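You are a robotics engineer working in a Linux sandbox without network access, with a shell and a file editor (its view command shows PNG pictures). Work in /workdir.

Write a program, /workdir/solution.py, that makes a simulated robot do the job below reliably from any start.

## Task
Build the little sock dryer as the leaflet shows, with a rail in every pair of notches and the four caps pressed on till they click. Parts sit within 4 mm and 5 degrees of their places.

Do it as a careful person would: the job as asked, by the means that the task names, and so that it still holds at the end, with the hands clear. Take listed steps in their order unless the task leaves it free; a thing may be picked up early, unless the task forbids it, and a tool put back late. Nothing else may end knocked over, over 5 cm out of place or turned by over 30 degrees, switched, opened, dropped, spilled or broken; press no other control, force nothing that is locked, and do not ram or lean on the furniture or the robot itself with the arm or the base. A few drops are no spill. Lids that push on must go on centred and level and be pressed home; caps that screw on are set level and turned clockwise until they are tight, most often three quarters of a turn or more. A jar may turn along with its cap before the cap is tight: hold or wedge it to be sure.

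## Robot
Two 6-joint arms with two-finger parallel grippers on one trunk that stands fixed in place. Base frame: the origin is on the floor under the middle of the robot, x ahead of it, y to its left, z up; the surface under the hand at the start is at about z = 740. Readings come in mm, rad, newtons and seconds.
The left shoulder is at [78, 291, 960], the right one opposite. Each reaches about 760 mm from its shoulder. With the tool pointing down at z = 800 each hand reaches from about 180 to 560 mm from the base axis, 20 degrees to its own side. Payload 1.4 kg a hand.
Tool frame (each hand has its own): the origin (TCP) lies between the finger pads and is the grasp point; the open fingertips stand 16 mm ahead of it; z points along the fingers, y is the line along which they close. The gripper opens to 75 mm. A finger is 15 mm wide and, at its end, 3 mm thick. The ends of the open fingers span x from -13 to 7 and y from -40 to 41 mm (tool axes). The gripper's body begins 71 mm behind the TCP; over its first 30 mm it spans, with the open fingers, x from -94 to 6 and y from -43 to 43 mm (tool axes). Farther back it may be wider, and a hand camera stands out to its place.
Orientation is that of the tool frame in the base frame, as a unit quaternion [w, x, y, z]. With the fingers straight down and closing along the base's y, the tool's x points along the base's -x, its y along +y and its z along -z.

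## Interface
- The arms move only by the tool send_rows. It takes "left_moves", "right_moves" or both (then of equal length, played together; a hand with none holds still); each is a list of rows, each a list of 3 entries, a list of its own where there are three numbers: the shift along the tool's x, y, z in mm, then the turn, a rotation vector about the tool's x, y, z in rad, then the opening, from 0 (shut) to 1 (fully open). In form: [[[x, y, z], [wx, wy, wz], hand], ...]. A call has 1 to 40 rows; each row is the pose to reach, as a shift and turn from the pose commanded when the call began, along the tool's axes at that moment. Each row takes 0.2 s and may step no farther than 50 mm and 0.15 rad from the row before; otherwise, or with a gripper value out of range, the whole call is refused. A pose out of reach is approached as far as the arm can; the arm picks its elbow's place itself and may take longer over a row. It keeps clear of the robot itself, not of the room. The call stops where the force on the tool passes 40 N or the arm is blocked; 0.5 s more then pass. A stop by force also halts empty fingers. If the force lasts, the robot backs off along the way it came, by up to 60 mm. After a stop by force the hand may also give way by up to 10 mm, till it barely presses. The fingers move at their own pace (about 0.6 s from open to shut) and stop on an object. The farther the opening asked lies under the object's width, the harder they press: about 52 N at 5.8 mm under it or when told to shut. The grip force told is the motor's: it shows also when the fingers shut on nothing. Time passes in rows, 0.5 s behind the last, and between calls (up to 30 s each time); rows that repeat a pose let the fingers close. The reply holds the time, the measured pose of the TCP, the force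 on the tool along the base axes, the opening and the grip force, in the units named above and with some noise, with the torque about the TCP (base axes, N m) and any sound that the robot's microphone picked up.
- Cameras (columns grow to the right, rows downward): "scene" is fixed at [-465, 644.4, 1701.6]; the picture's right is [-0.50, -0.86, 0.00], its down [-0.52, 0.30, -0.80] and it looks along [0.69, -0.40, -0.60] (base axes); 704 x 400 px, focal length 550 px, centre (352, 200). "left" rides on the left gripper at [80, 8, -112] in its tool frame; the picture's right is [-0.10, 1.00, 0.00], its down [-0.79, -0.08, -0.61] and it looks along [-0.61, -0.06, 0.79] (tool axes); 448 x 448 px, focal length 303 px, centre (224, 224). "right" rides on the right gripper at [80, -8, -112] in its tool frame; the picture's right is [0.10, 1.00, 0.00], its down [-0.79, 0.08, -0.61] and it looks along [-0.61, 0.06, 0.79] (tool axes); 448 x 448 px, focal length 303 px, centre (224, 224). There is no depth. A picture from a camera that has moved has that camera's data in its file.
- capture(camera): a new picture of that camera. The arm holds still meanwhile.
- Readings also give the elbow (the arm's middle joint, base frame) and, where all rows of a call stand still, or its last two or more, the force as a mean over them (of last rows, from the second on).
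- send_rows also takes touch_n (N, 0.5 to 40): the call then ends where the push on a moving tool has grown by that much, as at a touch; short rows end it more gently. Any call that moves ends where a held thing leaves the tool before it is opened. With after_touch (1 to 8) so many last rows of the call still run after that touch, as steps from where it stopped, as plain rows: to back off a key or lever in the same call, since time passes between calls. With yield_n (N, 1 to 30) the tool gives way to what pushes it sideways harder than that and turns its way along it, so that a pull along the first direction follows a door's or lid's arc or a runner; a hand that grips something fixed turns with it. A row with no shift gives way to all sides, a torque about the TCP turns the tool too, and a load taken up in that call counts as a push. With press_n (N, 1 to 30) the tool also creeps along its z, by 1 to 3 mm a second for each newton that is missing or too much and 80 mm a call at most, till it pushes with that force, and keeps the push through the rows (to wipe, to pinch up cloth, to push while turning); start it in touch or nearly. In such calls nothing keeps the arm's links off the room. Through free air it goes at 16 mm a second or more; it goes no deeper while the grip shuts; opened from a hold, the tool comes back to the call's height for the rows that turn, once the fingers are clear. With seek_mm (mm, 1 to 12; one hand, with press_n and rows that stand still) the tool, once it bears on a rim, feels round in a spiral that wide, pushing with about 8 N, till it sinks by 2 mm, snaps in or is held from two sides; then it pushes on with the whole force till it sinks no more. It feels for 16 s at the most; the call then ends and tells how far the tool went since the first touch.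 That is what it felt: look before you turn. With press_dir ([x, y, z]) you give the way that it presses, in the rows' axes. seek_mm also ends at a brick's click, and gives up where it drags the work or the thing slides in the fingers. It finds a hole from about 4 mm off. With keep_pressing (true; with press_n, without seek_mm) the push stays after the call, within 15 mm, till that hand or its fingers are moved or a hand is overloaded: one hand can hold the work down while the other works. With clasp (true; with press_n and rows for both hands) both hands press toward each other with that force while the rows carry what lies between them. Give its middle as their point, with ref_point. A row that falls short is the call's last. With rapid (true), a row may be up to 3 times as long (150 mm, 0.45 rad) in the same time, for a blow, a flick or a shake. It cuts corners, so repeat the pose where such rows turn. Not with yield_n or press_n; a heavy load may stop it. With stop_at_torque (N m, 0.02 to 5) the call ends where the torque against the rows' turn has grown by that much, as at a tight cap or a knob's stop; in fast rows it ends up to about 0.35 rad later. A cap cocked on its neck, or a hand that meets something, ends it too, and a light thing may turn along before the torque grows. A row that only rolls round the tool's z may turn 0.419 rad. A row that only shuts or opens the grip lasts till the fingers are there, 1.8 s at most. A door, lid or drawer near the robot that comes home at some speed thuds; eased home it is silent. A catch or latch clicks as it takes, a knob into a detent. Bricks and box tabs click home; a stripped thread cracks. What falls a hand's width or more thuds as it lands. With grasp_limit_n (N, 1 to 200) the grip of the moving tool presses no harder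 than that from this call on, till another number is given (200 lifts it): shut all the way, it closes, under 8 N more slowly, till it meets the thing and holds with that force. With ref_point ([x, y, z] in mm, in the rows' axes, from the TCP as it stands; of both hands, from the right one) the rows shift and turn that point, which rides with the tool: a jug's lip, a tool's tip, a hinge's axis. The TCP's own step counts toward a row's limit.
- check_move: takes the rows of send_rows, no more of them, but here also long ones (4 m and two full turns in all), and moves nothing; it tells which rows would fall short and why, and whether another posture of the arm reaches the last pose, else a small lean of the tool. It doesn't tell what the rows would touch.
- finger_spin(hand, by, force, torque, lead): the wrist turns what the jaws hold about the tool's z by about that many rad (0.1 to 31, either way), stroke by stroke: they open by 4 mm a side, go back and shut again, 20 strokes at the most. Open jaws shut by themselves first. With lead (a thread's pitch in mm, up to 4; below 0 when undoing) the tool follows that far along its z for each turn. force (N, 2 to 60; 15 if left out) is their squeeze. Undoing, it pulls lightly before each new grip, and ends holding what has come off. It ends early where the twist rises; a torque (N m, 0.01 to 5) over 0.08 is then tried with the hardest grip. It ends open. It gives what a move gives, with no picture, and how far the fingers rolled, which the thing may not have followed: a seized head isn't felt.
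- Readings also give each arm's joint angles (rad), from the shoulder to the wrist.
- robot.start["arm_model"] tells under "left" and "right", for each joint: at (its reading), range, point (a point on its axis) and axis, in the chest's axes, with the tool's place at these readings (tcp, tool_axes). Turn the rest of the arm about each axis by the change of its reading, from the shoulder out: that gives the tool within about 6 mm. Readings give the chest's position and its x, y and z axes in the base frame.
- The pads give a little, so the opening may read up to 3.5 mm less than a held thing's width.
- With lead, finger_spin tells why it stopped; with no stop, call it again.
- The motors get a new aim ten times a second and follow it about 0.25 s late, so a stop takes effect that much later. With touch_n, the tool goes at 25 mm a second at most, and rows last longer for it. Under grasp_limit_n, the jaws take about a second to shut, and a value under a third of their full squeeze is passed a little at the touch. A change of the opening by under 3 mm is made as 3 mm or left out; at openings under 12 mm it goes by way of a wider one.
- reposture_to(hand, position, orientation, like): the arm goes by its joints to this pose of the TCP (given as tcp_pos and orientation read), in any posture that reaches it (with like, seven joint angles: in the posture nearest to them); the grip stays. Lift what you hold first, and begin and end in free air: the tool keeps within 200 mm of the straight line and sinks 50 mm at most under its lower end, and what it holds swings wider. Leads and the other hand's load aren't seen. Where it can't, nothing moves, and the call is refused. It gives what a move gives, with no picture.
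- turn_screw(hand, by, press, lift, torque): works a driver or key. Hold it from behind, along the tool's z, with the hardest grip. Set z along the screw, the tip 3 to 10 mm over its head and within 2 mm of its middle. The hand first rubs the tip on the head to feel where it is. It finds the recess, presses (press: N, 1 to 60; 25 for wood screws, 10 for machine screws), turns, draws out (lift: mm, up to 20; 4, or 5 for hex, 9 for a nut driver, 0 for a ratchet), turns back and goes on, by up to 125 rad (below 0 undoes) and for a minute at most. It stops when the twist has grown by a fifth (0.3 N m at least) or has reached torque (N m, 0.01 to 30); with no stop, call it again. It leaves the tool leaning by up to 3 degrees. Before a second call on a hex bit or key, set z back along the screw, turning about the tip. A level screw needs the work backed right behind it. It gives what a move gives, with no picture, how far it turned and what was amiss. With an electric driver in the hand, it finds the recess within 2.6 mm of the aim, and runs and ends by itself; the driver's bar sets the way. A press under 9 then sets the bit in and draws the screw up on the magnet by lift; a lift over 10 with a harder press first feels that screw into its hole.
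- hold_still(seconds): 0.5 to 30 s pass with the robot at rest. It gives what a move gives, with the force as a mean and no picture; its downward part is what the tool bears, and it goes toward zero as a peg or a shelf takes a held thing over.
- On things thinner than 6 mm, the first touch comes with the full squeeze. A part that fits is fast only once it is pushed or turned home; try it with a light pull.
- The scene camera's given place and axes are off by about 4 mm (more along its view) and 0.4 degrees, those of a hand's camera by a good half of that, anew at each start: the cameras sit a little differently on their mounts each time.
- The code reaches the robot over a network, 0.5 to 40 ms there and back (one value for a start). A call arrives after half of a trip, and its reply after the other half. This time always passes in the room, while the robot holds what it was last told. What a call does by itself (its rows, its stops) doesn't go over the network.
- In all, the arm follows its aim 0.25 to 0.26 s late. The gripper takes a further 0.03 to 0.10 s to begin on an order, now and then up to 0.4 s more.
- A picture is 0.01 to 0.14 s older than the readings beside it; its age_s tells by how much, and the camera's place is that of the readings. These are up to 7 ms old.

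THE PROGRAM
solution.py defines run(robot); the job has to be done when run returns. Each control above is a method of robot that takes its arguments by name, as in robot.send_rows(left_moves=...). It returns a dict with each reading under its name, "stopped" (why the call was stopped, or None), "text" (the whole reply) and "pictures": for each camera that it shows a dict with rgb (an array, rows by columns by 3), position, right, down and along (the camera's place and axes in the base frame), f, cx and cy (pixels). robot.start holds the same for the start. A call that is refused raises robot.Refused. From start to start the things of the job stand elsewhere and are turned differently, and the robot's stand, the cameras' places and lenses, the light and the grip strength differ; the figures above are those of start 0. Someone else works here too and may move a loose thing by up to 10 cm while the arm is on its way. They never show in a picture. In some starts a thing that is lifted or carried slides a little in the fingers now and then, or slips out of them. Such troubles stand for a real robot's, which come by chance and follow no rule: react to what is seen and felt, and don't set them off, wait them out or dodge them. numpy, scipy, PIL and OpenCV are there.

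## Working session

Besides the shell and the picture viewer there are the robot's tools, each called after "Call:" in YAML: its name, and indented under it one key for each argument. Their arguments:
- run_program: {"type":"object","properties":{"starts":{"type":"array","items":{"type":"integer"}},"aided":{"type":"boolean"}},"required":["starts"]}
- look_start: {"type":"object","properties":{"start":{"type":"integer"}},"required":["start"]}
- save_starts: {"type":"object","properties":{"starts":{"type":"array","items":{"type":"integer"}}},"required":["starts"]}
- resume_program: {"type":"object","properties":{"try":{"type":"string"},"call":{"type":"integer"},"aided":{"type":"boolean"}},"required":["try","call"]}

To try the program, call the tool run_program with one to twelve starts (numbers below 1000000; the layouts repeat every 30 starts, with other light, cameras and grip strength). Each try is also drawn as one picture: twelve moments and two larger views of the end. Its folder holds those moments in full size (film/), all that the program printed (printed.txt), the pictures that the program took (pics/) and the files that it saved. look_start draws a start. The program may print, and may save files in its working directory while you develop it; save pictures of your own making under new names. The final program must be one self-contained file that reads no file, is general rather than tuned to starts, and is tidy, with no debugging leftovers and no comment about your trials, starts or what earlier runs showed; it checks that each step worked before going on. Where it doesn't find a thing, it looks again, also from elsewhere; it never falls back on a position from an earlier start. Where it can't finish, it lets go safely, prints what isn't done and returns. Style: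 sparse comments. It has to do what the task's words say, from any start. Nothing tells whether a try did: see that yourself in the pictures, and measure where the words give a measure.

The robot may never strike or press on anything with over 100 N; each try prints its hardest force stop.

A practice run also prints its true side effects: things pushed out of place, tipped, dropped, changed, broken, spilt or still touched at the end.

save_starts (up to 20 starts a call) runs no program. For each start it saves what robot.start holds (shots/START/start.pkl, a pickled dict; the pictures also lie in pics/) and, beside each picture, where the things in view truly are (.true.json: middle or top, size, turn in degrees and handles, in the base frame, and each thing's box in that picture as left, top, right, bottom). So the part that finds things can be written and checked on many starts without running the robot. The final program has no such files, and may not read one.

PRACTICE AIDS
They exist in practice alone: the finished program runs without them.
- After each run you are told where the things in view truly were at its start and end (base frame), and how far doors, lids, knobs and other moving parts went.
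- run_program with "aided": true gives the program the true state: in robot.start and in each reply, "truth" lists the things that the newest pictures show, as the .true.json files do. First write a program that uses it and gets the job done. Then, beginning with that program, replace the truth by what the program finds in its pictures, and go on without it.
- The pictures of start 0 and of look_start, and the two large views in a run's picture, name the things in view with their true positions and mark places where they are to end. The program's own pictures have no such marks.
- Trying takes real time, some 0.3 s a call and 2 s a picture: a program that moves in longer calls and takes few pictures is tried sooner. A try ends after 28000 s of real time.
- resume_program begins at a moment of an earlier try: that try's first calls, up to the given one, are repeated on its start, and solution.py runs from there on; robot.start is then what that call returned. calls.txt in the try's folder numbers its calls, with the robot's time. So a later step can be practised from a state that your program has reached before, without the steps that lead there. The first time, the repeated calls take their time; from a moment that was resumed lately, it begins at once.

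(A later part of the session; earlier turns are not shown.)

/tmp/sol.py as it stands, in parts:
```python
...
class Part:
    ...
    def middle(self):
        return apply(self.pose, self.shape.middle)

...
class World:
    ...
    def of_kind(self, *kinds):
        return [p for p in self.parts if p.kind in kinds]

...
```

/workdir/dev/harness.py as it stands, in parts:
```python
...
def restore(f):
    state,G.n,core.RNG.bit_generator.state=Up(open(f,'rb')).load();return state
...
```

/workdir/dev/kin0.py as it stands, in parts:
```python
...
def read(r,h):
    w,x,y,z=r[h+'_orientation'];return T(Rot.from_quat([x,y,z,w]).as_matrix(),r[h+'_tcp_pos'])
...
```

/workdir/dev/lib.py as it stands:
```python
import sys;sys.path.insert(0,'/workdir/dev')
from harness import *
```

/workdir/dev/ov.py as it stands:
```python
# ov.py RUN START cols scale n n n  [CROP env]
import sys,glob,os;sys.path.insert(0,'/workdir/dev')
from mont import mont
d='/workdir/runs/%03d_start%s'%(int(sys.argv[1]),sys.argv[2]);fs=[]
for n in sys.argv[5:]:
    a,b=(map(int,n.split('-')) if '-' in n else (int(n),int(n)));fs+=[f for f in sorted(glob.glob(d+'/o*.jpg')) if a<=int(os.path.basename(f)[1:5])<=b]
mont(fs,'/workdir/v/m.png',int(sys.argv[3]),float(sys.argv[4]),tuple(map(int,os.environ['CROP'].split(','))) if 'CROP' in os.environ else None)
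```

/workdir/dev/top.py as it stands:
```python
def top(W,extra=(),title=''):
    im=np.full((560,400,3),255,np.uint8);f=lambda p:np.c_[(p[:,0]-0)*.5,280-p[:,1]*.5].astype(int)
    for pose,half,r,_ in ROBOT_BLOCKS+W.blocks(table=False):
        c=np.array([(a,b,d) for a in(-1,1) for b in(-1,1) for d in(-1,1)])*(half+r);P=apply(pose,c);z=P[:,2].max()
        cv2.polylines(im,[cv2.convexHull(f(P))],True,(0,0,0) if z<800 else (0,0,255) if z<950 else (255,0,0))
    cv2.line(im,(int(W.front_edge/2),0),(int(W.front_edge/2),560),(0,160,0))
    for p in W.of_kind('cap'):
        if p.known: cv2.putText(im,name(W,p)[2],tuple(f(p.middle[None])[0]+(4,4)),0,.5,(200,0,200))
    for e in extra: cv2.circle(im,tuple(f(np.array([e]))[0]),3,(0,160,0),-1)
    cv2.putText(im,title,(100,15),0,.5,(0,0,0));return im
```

Call:
run_program:
  starts: [41,43,44,46,48,49,50,51,53,54]

```text
start 41: the program ran to its end; ended at 1440 s after 612 calls; force stops 0; side effects: none; picture: runs/018_start41/film.png
truly, at the start (base frame, mm): dryer base middle [508.0, 166.0, 760.0], turned 84.0 degrees; drying rail middle [470.0, 601.0, 771.0], turned 6.0 degrees; drying rail middle [473.0, 571.0, 771.0], turned 6.0 degrees; drying rail middle [476.0, 541.0, 771.0], turned 6.0 degrees; drying rail middle [479.0, 512.0, 771.0], turned 6.0 degrees; drying rail middle [481.0, 482.0, 771.0], turned 6.0 degrees; drying rail middle [484.0, 452.0, 771.0], turned 6.0 degrees; drying rail middle [487.0, 422.0, 771.0], turned 6.0 degrees; drying rail middle [490.0, 392.0, 771.0], turned 6.0 degrees; dryer upright middle [340.0, -271.0, 876.0], turned -89.0 degrees; dryer upright middle [410.0, -270.0, 876.0], turned -90.0 degrees; dryer upright middle [480.0, -270.0, 876.0], turned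 -90.0 degrees; dryer upright middle [550.0, -270.0, 876.0], turned -90.0 degrees; wide dryer arm middle [445.0, -75.0, 764.0], turned 0.0 degrees; wide dryer arm middle [445.0, -118.0, 764.0], turned 0.0 degrees; narrow dryer arm middle [445.0, -161.0, 764.0], turned 0.0 degrees
truly, at the end (base frame, mm): dryer base middle [406.0, 138.0, 760.0], turned 145.0 degrees; drying rail middle [440.0, 186.0, 980.0], turned -35.0 degrees; drying rail middle [405.0, 138.0, 980.0], turned -35.0 degrees; drying rail middle [370.0, 89.0, 980.0], turned -35.0 degrees; drying rail middle [372.0, 88.0, 880.0], turned -35.0 degrees; drying rail middle [351.0, 60.0, 880.0], turned -35.0 degrees; drying rail middle [405.0, 138.0, 880.0], turned -35.0 degrees; drying rail middle [441.0, 186.0, 880.0], turned -35.0 degrees; drying rail middle [459.0, 216.0, 880.0], turned -35.0 degrees; dryer upright middle [529.0, 86.0, 873.0], turned -48.0 degrees; dryer upright middle [316.0, 236.0, 873.0], turned -93.0 degrees; dryer upright middle [495.0, 39.0, 873.0], turned -48.0 degrees; dryer upright middle [283.0, 189.0, 873.0], turned -24.0 degrees; wide dryer arm middle [300.0, 213.0, 876.0], turned 55.0 degrees; wide dryer arm middle [512.0, 62.0, 876.0], turned 55.0 degrees; narrow dryer arm middle [512.0, 62.0, 976.0], turned 55.0 degrees
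The sock dryer is built.

start 43: the program ran to its end; ended at 1950 s after 799 calls; force stops 0; side effects: none; picture: runs/018_start43/film.png
truly, at the start (base frame, mm): dryer base middle [488.0, 152.0, 760.0], turned -86.0 degrees; drying rail middle [464.0, 609.0, 771.0], turned -14.0 degrees; drying rail middle [457.0, 580.0, 771.0], turned -14.0 degrees; drying rail middle [450.0, 550.0, 771.0], turned -14.0 degrees; drying rail middle [443.0, 521.0, 771.0], turned -14.0 degrees; drying rail middle [436.0, 492.0, 771.0], turned -14.0 degrees; drying rail middle [429.0, 463.0, 771.0], turned -14.0 degrees; drying rail middle [422.0, 434.0, 771.0], turned -14.0 degrees; drying rail middle [415.0, 405.0, 771.0], turned -14.0 degrees; dryer upright middle [340.0, -270.0, 876.0], turned -90.0 degrees; dryer upright middle [410.0, -270.0, 876.0], turned -90.0 degrees; dryer upright middle [480.0, -270.0, 876.0], turned -90.0 degrees; dryer upright middle [550.0, -270.0, 876.0], turned -90.0 degrees; wide dryer arm middle [445.0, -75.0, 764.0], turned 0.0 degrees; wide dryer arm middle [600.0, -232.0, 764.0], turned 80.0 degrees; narrow dryer arm middle [445.0, -161.0, 764.0], turned 0.0 degrees
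truly, at the end (base frame, mm): dryer base middle [414.0, 135.0, 760.0], turned -36.0 degrees; drying rail middle [469.0, 212.0, 880.0], turned -36.0 degrees; drying rail middle [448.0, 184.0, 880.0], turned -36.0 degrees; drying rail middle [415.0, 135.0, 880.0], turned -36.0 degrees; drying rail middle [358.0, 58.0, 880.0], turned -36.0 degrees; drying rail middle [378.0, 86.0, 980.0], turned -36.0 degrees; drying rail middle [449.0, 183.0, 980.0], turned -36.0 degrees; drying rail middle [379.0, 86.0, 880.0], turned -36.0 degrees; drying rail middle [413.0, 135.0, 980.0], turned -36.0 degrees; dryer upright middle [537.0, 82.0, 873.0], turned -50.0 degrees; dryer upright middle [326.0, 234.0, 873.0], turned -98.0 degrees; dryer upright middle [503.0, 35.0, 873.0], turned -51.0 degrees; dryer upright middle [292.0, 187.0, 873.0], turned -26.0 degrees; wide dryer arm middle [520.0, 59.0, 876.0], turned 54.0 degrees; wide dryer arm middle [309.0, 211.0, 876.0], turned -126.0 degrees; narrow dryer arm middle [519.0, 58.0, 976.0], turned 54.0 degrees
The sock dryer is built.

start 44: the program ran to its end; ended at 2573 s after 1151 calls; force stops 0; side effects: none; picture: runs/018_start44/film.png
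truly, at the start (base frame, mm): dryer base middle [452.0, 43.0, 760.0], turned -69.0 degrees; drying rail middle [442.0, 475.0, 771.0], turned -1.0 degrees; drying rail middle [442.0, 445.0, 771.0], turned -1.0 degrees; drying rail middle [441.0, 415.0, 771.0], turned -1.0 degrees; drying rail middle [440.0, 385.0, 771.0], turned -1.0 degrees; drying rail middle [440.0, 355.0, 771.0], turned -1.0 degrees; drying rail middle [439.0, 325.0, 771.0], turned -1.0 degrees; drying rail middle [438.0, 295.0, 771.0], turned -1.0 degrees; drying rail middle [438.0, 265.0, 771.0], turned -1.0 degrees; dryer upright middle [290.0, -370.0, 876.0], turned -90.0 degrees; dryer upright middle [360.0, -370.0, 876.0], turned -90.0 degrees; dryer upright middle [430.0, -370.0, 876.0], turned -90.0 degrees; dryer upright middle [500.0, -370.0, 876.0], turned -90.0 degrees; wide dryer arm middle [395.0, -175.0, 764.0], turned 0.0 degrees; wide dryer arm middle [395.0, -218.0, 764.0], turned 0.0 degrees; narrow dryer arm middle [395.0, -261.0, 764.0], turned 0.0 degrees
truly, at the end (base frame, mm): dryer base middle [410.0, 44.0, 760.0], turned -44.0 degrees; drying rail middle [442.0, 475.0, 771.0], turned -1.0 degrees; drying rail middle [442.0, 445.0, 771.0], turned -1.0 degrees; drying rail middle [441.0, 415.0, 771.0], turned -1.0 degrees; drying rail middle [368.0, 1.0, 880.0], turned -44.0 degrees; drying rail middle [345.0, -24.0, 880.0], turned -44.0 degrees; drying rail middle [451.0, 88.0, 880.0], turned -44.0 degrees; drying rail middle [476.0, 113.0, 880.0], turned -44.0 degrees; drying rail middle [409.0, 45.0, 880.0], turned -44.0 degrees; dryer upright middle [524.0, -25.0, 873.0], turned -44.0 degrees; dryer upright middle [337.0, 155.0, 873.0], turned -14.0 degrees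; dryer upright middle [484.0, -67.0, 873.0], turned -44.0 degrees; dryer upright middle [296.0, 114.0, 873.0], turned -13.0 degrees; wide dryer arm middle [317.0, 135.0, 876.0], turned 46.0 degrees; wide dryer arm middle [504.0, -46.0, 876.0], turned 46.0 degrees; narrow dryer arm middle [504.0, -46.0, 976.0], turned 46.0 degrees
Traceback (most recent call last):
  File "/workdir/src/e_arm.py", line 199, in call
    reply = getattr(self.robot, control)(**arguments)
  File "/workdir/dev/harness.py", line 45, in f
    if G.n>G.limit or G.troubles<0: raise Abort
                                    ^^^^^^^^^^^
harness.Abort

start 46: the program ran to its end; ended at 1533 s after 640 calls; force stops 0; side effects: none; picture: runs/018_start46/film.png
truly, at the start (base frame, mm): dryer base middle [538.0, 38.0, 760.0], turned -88.0 degrees; drying rail middle [414.0, 480.0, 771.0], turned 2.0 degrees; drying rail middle [415.0, 450.0, 771.0], turned 2.0 degrees; drying rail middle [416.0, 420.0, 771.0], turned 2.0 degrees; drying rail middle [417.0, 390.0, 771.0], turned 2.0 degrees; drying rail middle [418.0, 360.0, 771.0], turned 2.0 degrees; drying rail middle [419.0, 330.0, 771.0], turned 2.0 degrees; drying rail middle [420.0, 300.0, 771.0], turned 2.0 degrees; drying rail middle [421.0, 270.0, 771.0], turned 2.0 degrees; dryer upright middle [340.0, -370.0, 876.0], turned -90.0 degrees; dryer upright middle [410.0, -370.0, 876.0], turned -90.0 degrees; dryer upright middle [480.0, -370.0, 876.0], turned -90.0 degrees; dryer upright middle [550.0, -370.0, 876.0], turned -90.0 degrees; wide dryer arm middle [453.0, -128.0, 753.0], turned -1.0 degrees; wide dryer arm middle [445.0, -218.0, 764.0], turned 0.0 degrees; narrow dryer arm middle [609.0,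 -284.0, 764.0], turned -176.0 degrees
truly, at the end (base frame, mm): dryer base middle [366.0, 61.0, 760.0], turned -81.0 degrees; drying rail middle [366.0, 61.0, 880.0], turned -81.0 degrees; drying rail middle [365.0, 63.0, 980.0], turned -81.0 degrees; drying rail middle [306.0, 54.0, 880.0], turned -81.0 degrees; drying rail middle [425.0, 72.0, 980.0], turned -81.0 degrees; drying rail middle [271.0, 48.0, 880.0], turned -81.0 degrees; drying rail middle [424.0, 74.0, 880.0], turned -81.0 degrees; drying rail middle [459.0, 77.0, 880.0], turned -81.0 degrees; drying rail middle [306.0, 52.0, 980.0], turned -81.0 degrees; dryer upright middle [373.0, 194.0, 873.0], turned -36.0 degrees; dryer upright middle [316.0, 185.0, 873.0], turned -5.0 degrees; dryer upright middle [415.0, -62.0, 873.0], turned -36.0 degrees; dryer upright middle [358.0, -71.0, 873.0], turned -36.0 degrees; wide dryer arm middle [344.0, 190.0, 876.0], turned 9.0 degrees; wide dryer arm middle [387.0, -67.0, 876.0], turned 9.0 degrees; narrow dryer arm middle [344.0, 189.0, 976.0], turned -170.0 degrees
The sock dryer is built.

start 48: the program ran to its end; ended at 1548 s after 657 calls; force stops 0; side effects: none; picture: runs/018_start48/film.png
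truly, at the start (base frame, mm): dryer base middle [504.0, 157.0, 760.0], turned 108.0 degrees; drying rail middle [479.0, 615.0, 771.0], turned 9.0 degrees; drying rail middle [483.0, 585.0, 771.0], turned 9.0 degrees; drying rail middle [488.0, 556.0, 771.0], turned 9.0 degrees; drying rail middle [492.0, 526.0, 771.0], turned 9.0 degrees; drying rail middle [497.0, 496.0, 771.0], turned 9.0 degrees; drying rail middle [502.0, 467.0, 771.0], turned 9.0 degrees; drying rail middle [506.0, 437.0, 771.0], turned 9.0 degrees; drying rail middle [511.0, 407.0, 771.0], turned 9.0 degrees; dryer upright middle [340.0, -270.0, 876.0], turned -90.0 degrees; dryer upright middle [410.0, -270.0, 876.0], turned -90.0 degrees; dryer upright middle [480.0, -270.0, 876.0], turned -90.0 degrees; dryer upright middle [550.0, -270.0, 876.0], turned -90.0 degrees; wide dryer arm middle [445.0, -75.0, 764.0], turned 0.0 degrees; wide dryer arm middle [445.0, -118.0, 764.0], turned 0.0 degrees; narrow dryer arm middle [445.0, -161.0, 764.0], turned 0.0 degrees
truly, at the end (base frame, mm): dryer base middle [416.0, 141.0, 760.0], turned 139.0 degrees; drying rail middle [416.0, 141.0, 980.0], turned -41.0 degrees; drying rail middle [377.0, 96.0, 980.0], turned -41.0 degrees; drying rail middle [455.0, 187.0, 980.0], turned -41.0 degrees; drying rail middle [353.0, 70.0, 880.0], turned -41.0 degrees; drying rail middle [374.0, 98.0, 880.0], turned -41.0 degrees; drying rail middle [416.0, 141.0, 880.0], turned -41.0 degrees; drying rail middle [454.0, 187.0, 880.0], turned -41.0 degrees; drying rail middle [478.0, 213.0, 881.0], turned -41.0 degrees; dryer upright middle [337.0, 249.0, 873.0], turned -101.0 degrees; dryer upright middle [533.0, 77.0, 873.0], turned -55.0 degrees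; dryer upright middle [299.0, 205.0, 873.0], turned -26.0 degrees; dryer upright middle [495.0, 34.0, 873.0], turned -55.0 degrees; wide dryer arm middle [514.0, 56.0, 876.0], turned 48.0 degrees; wide dryer arm middle [318.0, 227.0, 876.0], turned 49.0 degrees; narrow dryer arm middle [318.0, 227.0, 976.0], turned 49.0 degrees
The sock dryer is built.

start 49: the program ran to its end; ended at 1473 s after 641 calls; force stops 0; side effects: none; picture: runs/018_start49/film.png
truly, at the start (base frame, mm): dryer base middle [546.0, 148.0, 760.0], turned -179.0 degrees; drying rail middle [522.0, 528.0, 771.0], turned 0.0 degrees; drying rail middle [522.0, 498.0, 771.0], turned 0.0 degrees; drying rail middle [522.0, 468.0, 771.0], turned 0.0 degrees; drying rail middle [522.0, 438.0, 771.0], turned 0.0 degrees; drying rail middle [522.0, 408.0, 771.0], turned 0.0 degrees; drying rail middle [521.0, 378.0, 771.0], turned 0.0 degrees; drying rail middle [521.0, 348.0, 771.0], turned 0.0 degrees; drying rail middle [521.0, 318.0, 771.0], turned 0.0 degrees; dryer upright middle [390.0, -270.0, 876.0], turned -90.0 degrees; dryer upright middle [460.0, -270.0, 876.0], turned -90.0 degrees; dryer upright middle [530.0, -270.0, 876.0], turned -90.0 degrees; dryer upright middle [600.0, -270.0, 876.0], turned -90.0 degrees; wide dryer arm middle [662.0, -57.0, 763.0], turned -176.0 degrees; wide dryer arm middle [495.0, -118.0, 764.0], turned 0.0 degrees; narrow dryer arm middle [495.0, -161.0, 764.0], turned 0.0 degrees
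truly, at the end (base frame, mm): dryer base middle [457.0, 110.0, 760.0], turned 163.0 degrees; drying rail middle [439.0, 53.0, 980.0], turned -17.0 degrees; drying rail middle [456.0, 110.0, 980.0], turned -18.0 degrees; drying rail middle [475.0, 167.0, 980.0], turned -17.0 degrees; drying rail middle [476.0, 167.0, 880.0], turned -17.0 degrees; drying rail middle [486.0, 200.0, 880.0], turned -17.0 degrees; drying rail middle [458.0, 109.0, 880.0], turned -17.0 degrees; drying rail middle [438.0, 53.0, 880.0], turned -17.0 degrees; drying rail middle [428.0, 19.0, 880.0], turned -17.0 degrees; dryer upright middle [590.0, 98.0, 873.0], turned -48.0 degrees; dryer upright middle [573.0, 43.0, 873.0], turned -62.0 degrees; dryer upright middle [342.0, 176.0, 873.0], turned -31.0 degrees; dryer upright middle [324.0, 121.0, 873.0], turned -31.0 degrees; wide dryer arm middle [581.0, 71.0, 876.0], turned -108.0 degrees; wide dryer arm middle [333.0, 149.0, 876.0], turned 73.0 degrees; narrow dryer arm middle [581.0, 71.0, 976.0], turned 73.0 degrees
The sock dryer is built.

start 50: the program ran to its end; ended at 1486 s after 628 calls; force stops 0; side effects: none; picture: runs/018_start50/film.png
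truly, at the start (base frame, mm): dryer base middle [490.0, 88.0, 760.0], turned -17.0 degrees; drying rail middle [477.0, 568.0, 771.0], turned -18.0 degrees; drying rail middle [468.0, 540.0, 771.0], turned -18.0 degrees; drying rail middle [459.0, 511.0, 771.0], turned -18.0 degrees; drying rail middle [449.0, 483.0, 771.0], turned -18.0 degrees; drying rail middle [440.0, 454.0, 771.0], turned -18.0 degrees; drying rail middle [431.0, 426.0, 771.0], turned -18.0 degrees; drying rail middle [421.0, 397.0, 771.0], turned -18.0 degrees; drying rail middle [412.0, 369.0, 771.0], turned -18.0 degrees; dryer upright middle [340.0, -320.0, 876.0], turned -90.0 degrees; dryer upright middle [410.0, -320.0, 876.0], turned -90.0 degrees; dryer upright middle [480.0, -320.0, 876.0], turned -90.0 degrees; wide dryer arm middle [445.0, -125.0, 764.0], turned 0.0 degrees; wide dryer arm middle [445.0, -168.0, 764.0], turned 0.0 degrees; narrow dryer arm middle [604.0, -162.0, 764.0], turned -82.0 degrees; narrow dryer arm middle [445.0, -254.0, 764.0], turned 0.0 degrees
truly, at the end (base frame, mm): dryer base middle [404.0, 86.0, 760.0], turned -49.0 degrees; drying rail middle [474.0, 150.0, 880.0], turned -49.0 degrees; drying rail middle [448.0, 127.0, 880.0], turned -49.0 degrees; drying rail middle [403.0, 87.0, 880.0], turned -49.0 degrees; drying rail middle [333.0, 23.0, 880.0], turned -49.0 degrees; drying rail middle [358.0, 47.0, 980.0], turned -49.0 degrees; drying rail middle [450.0, 125.0, 980.0], turned -49.0 degrees; drying rail middle [358.0, 47.0, 880.0], turned -49.0 degrees; drying rail middle [403.0, 86.0, 980.0], turned -49.0 degrees; dryer upright middle [340.0, 203.0, 873.0], turned -35.0 degrees; dryer upright middle [512.0, 8.0, 873.0], turned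 -49.0 degrees; dryer upright middle [296.0, 165.0, 873.0], turned -36.0 degrees; dryer upright middle [468.0, -30.0, 873.0], turned -63.0 degrees; wide dryer arm middle [318.0, 184.0, 876.0], turned 41.0 degrees; wide dryer arm middle [490.0, -11.0, 876.0], turned 41.0 degrees; narrow dryer arm middle [490.0, -11.0, 976.0], turned -138.0 degrees
The sock dryer is built.

start 51: the program ran to its end; ended at 1584 s after 681 calls; force stops 0; side effects: none; picture: runs/018_start51/film.png
truly, at the start (base frame, mm): dryer base middle [547.0, 142.0, 760.0], turned 174.0 degrees; drying rail middle [538.0, 626.0, 771.0], turned -5.0 degrees; drying rail middle [536.0, 596.0, 771.0], turned -5.0 degrees; drying rail middle [533.0, 566.0, 771.0], turned -5.0 degrees; drying rail middle [531.0, 536.0, 771.0], turned -5.0 degrees; drying rail middle [529.0, 506.0, 771.0], turned -5.0 degrees; drying rail middle [526.0, 476.0, 771.0], turned -5.0 degrees; drying rail middle [524.0, 446.0, 771.0], turned -5.0 degrees; drying rail middle [521.0, 416.0, 771.0], turned -5.0 degrees; dryer upright middle [390.0, -270.0, 876.0], turned -90.0 degrees; dryer upright middle [460.0, -270.0, 876.0], turned -90.0 degrees; dryer upright middle [530.0, -270.0, 876.0], turned -90.0 degrees; dryer upright middle [600.0, -270.0, 876.0], turned -90.0 degrees; wide dryer arm middle [495.0, -75.0, 764.0], turned 0.0 degrees; wide dryer arm middle [495.0, -118.0, 764.0], turned 0.0 degrees; narrow dryer arm middle [495.0, -161.0, 764.0], turned 0.0 degrees
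truly, at the end (base frame, mm): dryer base middle [461.0, 138.0, 760.0], turned 144.0 degrees; drying rail middle [426.0, 89.0, 980.0], turned -36.0 degrees; drying rail middle [460.0, 138.0, 980.0], turned -36.0 degrees; drying rail middle [497.0, 186.0, 980.0], turned -36.0 degrees; drying rail middle [426.0, 89.0, 880.0], turned -36.0 degrees; drying rail middle [405.0, 61.0, 880.0], turned -36.0 degrees; drying rail middle [461.0, 138.0, 880.0], turned -36.0 degrees; drying rail middle [497.0, 186.0, 880.0], turned -36.0 degrees; drying rail middle [517.0, 214.0, 880.0], turned -36.0 degrees; dryer upright middle [584.0, 85.0, 873.0], turned -50.0 degrees; dryer upright middle [373.0, 237.0, 873.0], turned 9.0 degrees; dryer upright middle [550.0, 38.0, 873.0], turned -50.0 degrees; dryer upright middle [339.0, 190.0, 873.0], turned -36.0 degrees; wide dryer arm middle [356.0, 214.0, 876.0], turned 54.0 degrees; wide dryer arm middle [567.0, 61.0, 876.0], turned 54.0 degrees; narrow dryer arm middle [567.0, 61.0, 976.0], turned 54.0 degrees
The sock dryer is built.

start 53: the program ran to its end; ended at 2033 s after 849 calls; force stops 0; side effects: none; picture: runs/018_start53/film.png
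truly, at the start (base frame, mm): dryer base middle [558.0, 96.0, 760.0], turned -86.0 degrees; drying rail middle [498.0, 616.0, 771.0], turned -2.0 degrees; drying rail middle [497.0, 587.0, 771.0], turned -2.0 degrees; drying rail middle [496.0, 557.0, 771.0], turned -2.0 degrees; drying rail middle [495.0, 527.0, 771.0], turned -2.0 degrees; drying rail middle [494.0, 497.0, 771.0], turned -2.0 degrees; drying rail middle [493.0, 467.0, 771.0], turned -2.0 degrees; drying rail middle [492.0, 437.0, 771.0], turned -2.0 degrees; drying rail middle [490.0, 407.0, 771.0], turned -2.0 degrees; dryer upright middle [390.0, -320.0, 876.0], turned -90.0 degrees; dryer upright middle [460.0, -320.0, 876.0], turned -90.0 degrees; dryer upright middle [530.0, -320.0, 876.0], turned -90.0 degrees; dryer upright middle [600.0, -320.0, 876.0], turned -90.0 degrees; wide dryer arm middle [582.0, -101.0, 764.0], turned -1.0 degrees; wide dryer arm middle [495.0, -168.0, 764.0], turned 0.0 degrees; narrow dryer arm middle [495.0, -211.0, 764.0], turned 0.0 degrees
truly, at the end (base frame, mm): dryer base middle [447.0, 94.0, 760.0], turned -41.0 degrees; drying rail middle [408.0, 48.0, 980.0], turned -41.0 degrees; drying rail middle [447.0, 93.0, 980.0], turned -41.0 degrees; drying rail middle [487.0, 139.0, 980.0], turned -41.0 degrees; drying rail middle [384.0, 23.0, 880.0], turned -41.0 degrees; drying rail middle [407.0, 49.0, 880.0], turned -41.0 degrees; drying rail middle [448.0, 93.0, 880.0], turned -41.0 degrees; drying rail middle [486.0, 139.0, 880.0], turned -41.0 degrees; drying rail middle [511.0, 165.0, 881.0], turned -41.0 degrees; dryer upright middle [564.0, 31.0, 873.0], turned -52.0 degrees; dryer upright middle [368.0, 201.0, 873.0], turned -26.0 degrees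; dryer upright middle [526.0, -13.0, 873.0], turned -54.0 degrees; dryer upright middle [330.0, 157.0, 873.0], turned -26.0 degrees; wide dryer arm middle [349.0, 179.0, 876.0], turned 49.0 degrees; wide dryer arm middle [546.0, 9.0, 876.0], turned 49.0 degrees; narrow dryer arm middle [349.0, 179.0, 976.0], turned 50.0 degrees
The sock dryer is built.

start 54: the program ran to its end; ended at 1517 s after 662 calls; force stops 0; side effects: none; picture: runs/018_start54/film.png
truly, at the start (base frame, mm): dryer base middle [495.0, 102.0, 760.0], turned 164.0 degrees; drying rail middle [477.0, 542.0, 771.0], turned -10.0 degrees; drying rail middle [472.0, 513.0, 771.0], turned -10.0 degrees; drying rail middle [466.0, 483.0, 771.0], turned -10.0 degrees; drying rail middle [461.0, 454.0, 771.0], turned -10.0 degrees; drying rail middle [455.0, 424.0, 771.0], turned -10.0 degrees; drying rail middle [450.0, 395.0, 771.0], turned -10.0 degrees; drying rail middle [445.0, 365.0, 771.0], turned -10.0 degrees; drying rail middle [439.0, 336.0, 771.0], turned -10.0 degrees; dryer upright middle [340.0, -270.0, 876.0], turned -90.0 degrees; dryer upright middle [410.0, -270.0, 876.0], turned -90.0 degrees; dryer upright middle [480.0, -270.0, 876.0], turned -90.0 degrees; wide dryer arm middle [445.0, -75.0, 764.0], turned 0.0 degrees; wide dryer arm middle [445.0, -118.0, 764.0], turned 0.0 degrees; narrow dryer arm middle [445.0, -161.0, 764.0], turned 0.0 degrees; narrow dryer arm middle [445.0, -204.0, 764.0], turned 0.0 degrees
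truly, at the end (base frame, mm): dryer base middle [411.0, 131.0, 760.0], turned 155.0 degrees; drying rail middle [438.0, 185.0, 880.0], turned -25.0 degrees; drying rail middle [438.0, 185.0, 980.0], turned -25.0 degrees; drying rail middle [411.0, 131.0, 880.0], turned -25.0 degrees; drying rail middle [387.0, 76.0, 980.0], turned -25.0 degrees; drying rail middle [411.0, 131.0, 980.0], turned -25.0 degrees; drying rail middle [387.0, 76.0, 880.0], turned -25.0 degrees; drying rail middle [451.0, 217.0, 880.0], turned -25.0 degrees; drying rail middle [372.0, 44.0, 880.0], turned -25.0 degrees; dryer upright middle [542.0, 102.0, 873.0], turned -59.0 degrees; dryer upright middle [517.0, 50.0, 873.0], turned -59.0 degrees; dryer upright middle [306.0, 212.0, 873.0], turned -25.0 degrees; dryer upright middle [281.0, 159.0, 873.0], turned -24.0 degrees; wide dryer arm middle [294.0, 186.0, 876.0], turned 65.0 degrees; wide dryer arm middle [529.0, 76.0, 876.0], turned 65.0 degrees; narrow dryer arm middle [529.0, 76.0, 976.0], turned 65.0 degrees
The sock dryer is built.
```

```bash
cd /workdir; sed -n 135,146p src/c_shapes.py; for s in 41 43 46 48 49 50 51 53 54; do echo "== $s: $(W=70 dev/lg 018 $s | grep -E 'TROUBLE|STUCK|STOPPED|DROPPED|thud|far from|RELAY' | sed -E 's/ cost.*//; s/TROUBLE the//; s/stopped in row.*blocked.*/blocked/; s/stopped in row.*//' | tr '\n' ';')"; done
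```

```text
def rail_shape():
    solids = [lathe([(3.95, -145), (3.95, 145)], WHITE, axes=ALONG_X)]
    solids += [lathe([(4.1, s * 138.6), (6.3, s * 141), (6.3, s * 148.8), (4.1, s * 150.8)], BLUE, axes=ALONG_X) for s in (-1, 1)]
    blocks = [block(-145, 145, -4, 4, -4, 4, 4), block(138, 151, -6.5, 6.5, -6.5, 6.5, 5), block(-151, -138, -6.5, 6.5, -6.5, 6.5, 5)]
    return Shape(solids, (), blocks, np.vstack([beads((-135, 0, 0), (135, 0, 0), 4, 34), beads((-145, 0, 0), (145, 0, 0), 6.5, 2)]), 4.0)


def cap_shape():
    solid = lathe([(8.1, 0), (CAP_RADIUS, 9), (CAP_RADIUS, 15.7), (5.4, CAP_HEIGHT)], BLUE)
    return Shape([solid], [(6.3, 0, (0, 0), -1)], [stud(0, 0, CAP_RADIUS, 0, CAP_HEIGHT)], beads((0, 0, 8.4), (0, 0, 10.6), 8.4, 2), 1.5)


== 41: [24] MOVE left ba0 RELAY;[32] NOTE far from command [ -8.  -10.7  21.6  18.  -37.7  80.8];[41] MOVE left ba0 RELAY;[199] STUCK 100.0;[236] STUCK 100.0;[239] REPLY heard thud;
== 43: [24] MOVE left ba0 RELAY;[186] MOVE right wi0 RELAY;[227] STOPPED ;[227]  wide slipped out of the fingers;[227] DROPPED;[274] STUCK 100.0;[278] REPLY heard thud;[609] MOVE right ca0 RELAY;[661] MOVE left ca0 RELAY;
== 46: [24] MOVE right ba0 RELAY;
== 48: [24] MOVE left ba0 RELAY;[45] MOVE left ba0 RELAY;[531] MOVE left ca3 RELAY;
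== 49: [24] MOVE left ba0 RELAY;[40] MOVE left ba0 RELAY;[58] MOVE left ba0 RELAY;
== 50: [24] MOVE left ba0 RELAY;[40] MOVE left ba0 RELAY;[382] MOVE right na1 RELAY;
== 51: [24] MOVE left ba0 RELAY;[41] MOVE left ba0 RELAY;[58] MOVE left ba0 RELAY;[545] STOPPED blocked;[549] MOVE right ca3 RELAY;
== 53: [24] MOVE left ba0 RELAY;[41] MOVE left ba0 RELAY;[60] MOVE left ba0 RELAY;[220] MOVE right wi1 RELAY;[232]  wide was not gripped;[239] MOVE right wi1 RELAY;[249] STOPPED ;[249]  wide slipped out of the fingers;[249] DROPPED;[259] MOVE left wi1 RELAY;[264]  wide is not where it was;[272] MOVE right wi1 RELAY;[296] MOVE right wi1 RELAY;[322] MOVE left wi1 RELAY;[525]  board was moved;[640] STOPPED blocked;[695] STOPPED blocked;[697] STOPPED blocked;[703]  cap is not home;[718] STOPPED blocked;[727]  cap is not home;
== 54: [24] MOVE left ba0 RELAY;[32] MOVE left ba0 RELAY;[48] MOVE left ba0 RELAY;[205] STUCK 136.0;
```

```bash
cd /workdir; W=130 dev/lg 018 44 | awk '{n=substr($1,2)+0} n>430' | sed 's/  */ /g' | grep -v "REPLY stopped"
```

```text
[450] REPLY heard snap
[478] MOVE right ca1 cost 13.2 w 17 tilt 40>40 at [ 3.2 3.2 20.3] to [331.8 147.4 989.6]
[501] REPLY heard snap
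[525] MOVE right ca3 cost 11.0 w 17 tilt 30>30 at [ 2.7 0.7 22.9] to [474.4 -77.3 990. ]
[546] REPLY heard snap
[623] TROUBLE no cap is to be found
[695] TROUBLE no cap is to be found
[767] TROUBLE no cap is to be found
[839] TROUBLE no cap is to be found
[911] TROUBLE no cap is to be found
[983] TROUBLE no cap is to be found
[1055] TROUBLE no cap is to be found
[1127] TROUBLE no cap is to be found
```

```bash
cd /workdir; X="travel|watch|see |stock" W=130 dev/lg 018 44 24 24 | grep cap; X="travel|watch|see |guess" W=130 dev/lg 018 44 385 432 | grep -E "cap|MOVE"; X="travel|watch|see " W=130 dev/lg 018 44 549 623 | head -30; cat > /tmp/a.py <<'E'
exec(open('/workdir/dev/lib.py').read());exec(open('/workdir/dev/top.py').read())
ims=[]
for f in sorted(glob.glob('/workdir/runs/018_start44/ck*'))[::6][:4]:
    B=restore(f);W=B.world;print(f[-8:],[(p.middle.round(),p.known) for p in W.of_kind('cap')])
E
python3 /tmp/a.py; python3 dev/ov.py 018 44 4 0.45 549-575
```

```text
[24] guess cap 0.91/140 [ 213.5 -219.9 750.1] [-0. 0. 1.] yaw 0
[24] guess cap 0.55/91 [ 215.1 -220.8 749.1] [-1. 0. -0.] yaw 124
[24] guess cap 0.77/122 [ 213.3 -219.6 747.6] [-0.2 0. -1. ] yaw -6
[24] guess cap 1.00/27 [ 239.9 -376.9 749.5] [-0. 0. 1.] yaw 72
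[24] guess cap 0.00/0 [ 237.9 -377.1 747.3] [-1. 0. -0.] yaw -31
[24] guess cap 1.00/26 [ 239.7 -376.7 749.3] [ 0. 0. -1.] yaw -5
[393] CHECKPOINT cap clock 863 real 1320 cpu 164
[401] cap ways [110.3 85.9 67.7 55.5 55. 24.5 75.4 44.1 62.6 58.1 64. 90.3 65.9]
[401] cap 0.99 0.24 1.0
[425] cap ways [114.4 78.7 56.4 50.4 49. 47.9 74.4 75.2 60.7 63.9 54.1 94.3 57.6]
[425] cap 0.97 0.36 1.0
[425] MOVE right ca2 cost 8.4 w 17 tilt 40>40 at [ 5.9 5.9 17.1] to [516.5 -36. 989.6]
[549] CHECKPOINT cap clock 1243 real 2071 cpu 242
[569] guess cap 1.00/19 [1094.8 152.2 749.8] [ 0.5 -0. 0.9] yaw -8
[569] guess cap 1.00/20 [1093.7 152.7 750.2] [-0.8 0.2 -0.6] yaw -57
[569] guess cap 0.99/19 [1094.9 152.1 749.8] [-0.3 0. -0.9] yaw 146
[605] guess cap 0.90/21 [1093.4 170.8 746.6] [ 0.4 -0. 0.9] yaw -8
[605] guess cap 0.67/16 [1093.4 170.7 748.1] [-1. -0. 0.] yaw -144
[605] guess cap 0.61/15 [1093. 170.4 748.3] [-0.2 -0. -1. ] yaw 116
[623] guess cap 0.50/20 [1093.1 145.4 750.7] [ 0.2 -0. 1. ] yaw -9
[623] guess cap 0.39/16 [1095.1 145.4 748.9] [-1. -0. 0.3] yaw 26
[623] TROUBLE no cap is to be found
0043.pkl [(array([ 0.,  0., 10.]), False), (array([ 0.,  0., 10.]), False), (array([ 0.,  0., 10.]), False), (array([ 214., -220.,  750.]), True)]
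0218.pkl [(array([ 0.,  0., 10.]), False), (array([ 0.,  0., 10.]), False), (array([ 0.,  0., 10.]), False), (array([ 213., -219.,  749.]), True)]
0369.pkl [(array([ 0.,  0., 10.]), False), (array([ 0.,  0., 10.]), False), (array([ 0.,  0., 10.]), False), (array([ 213., -219.,  749.]), True)]
```

View /workdir/v/m.png

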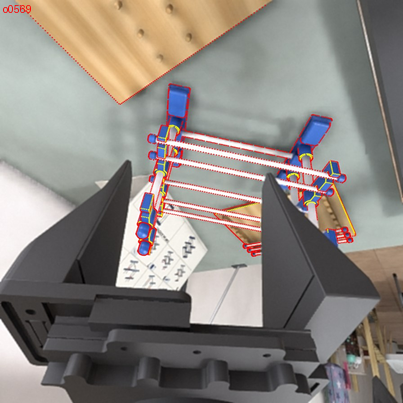

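```bash
cd /workdir && ls && ls src dev && wc -l src/*
```

```text
dev
pics
runs
shots
solution.py
src
start0
v
dev:
__pycache__
bk.py
build.py
c1.py
c2.py
c3.pkl
c3.py
c4.pkl
c4.py
c4_1.pkl
c4_2.2.pkl
c5.py
c5_0.pkl
c5_30.pkl
c5_60.pkl
c6.py
c7.py
c8.py
c9.pkl
c9.py
cal0.py
calplan.pkl
cap1.py
cap2.py
cap3.py
cap4.py
cap5.py
crops.py
devsol.py
f1.py
f2.py
f3.py
fake.py
far.py
gen_cal.py
geo0.py
harness.py
k1.py
k2.py
kin0.py
lay.py
lg
lib.py
lint.py
models0.py
mont.py
ov.py
p1.py
p2.py
p3.py
plot.py
replay.py
resnap.py
s1.py
s1a.sh
s2.py
seed.py
sub.py
t1.py
t1_0.pkl
top.py
v1.py
v1c.py
v2.py
zm.py

src:
a_kin.py
b_space.py
c_shapes.py
d_view.py
e_arm.py
f_world.py
g_plan.py
h_find.py
i_work.py
j_search.py
k_build.py
   146 src/a_kin.py
   219 src/b_space.py
   197 src/c_shapes.py
   221 src/d_view.py
   299 src/e_arm.py
   217 src/f_world.py
   333 src/g_plan.py
   133 src/h_find.py
   348 src/i_work.py
   201 src/j_search.py
   199 src/k_build.py
  2513 total
```

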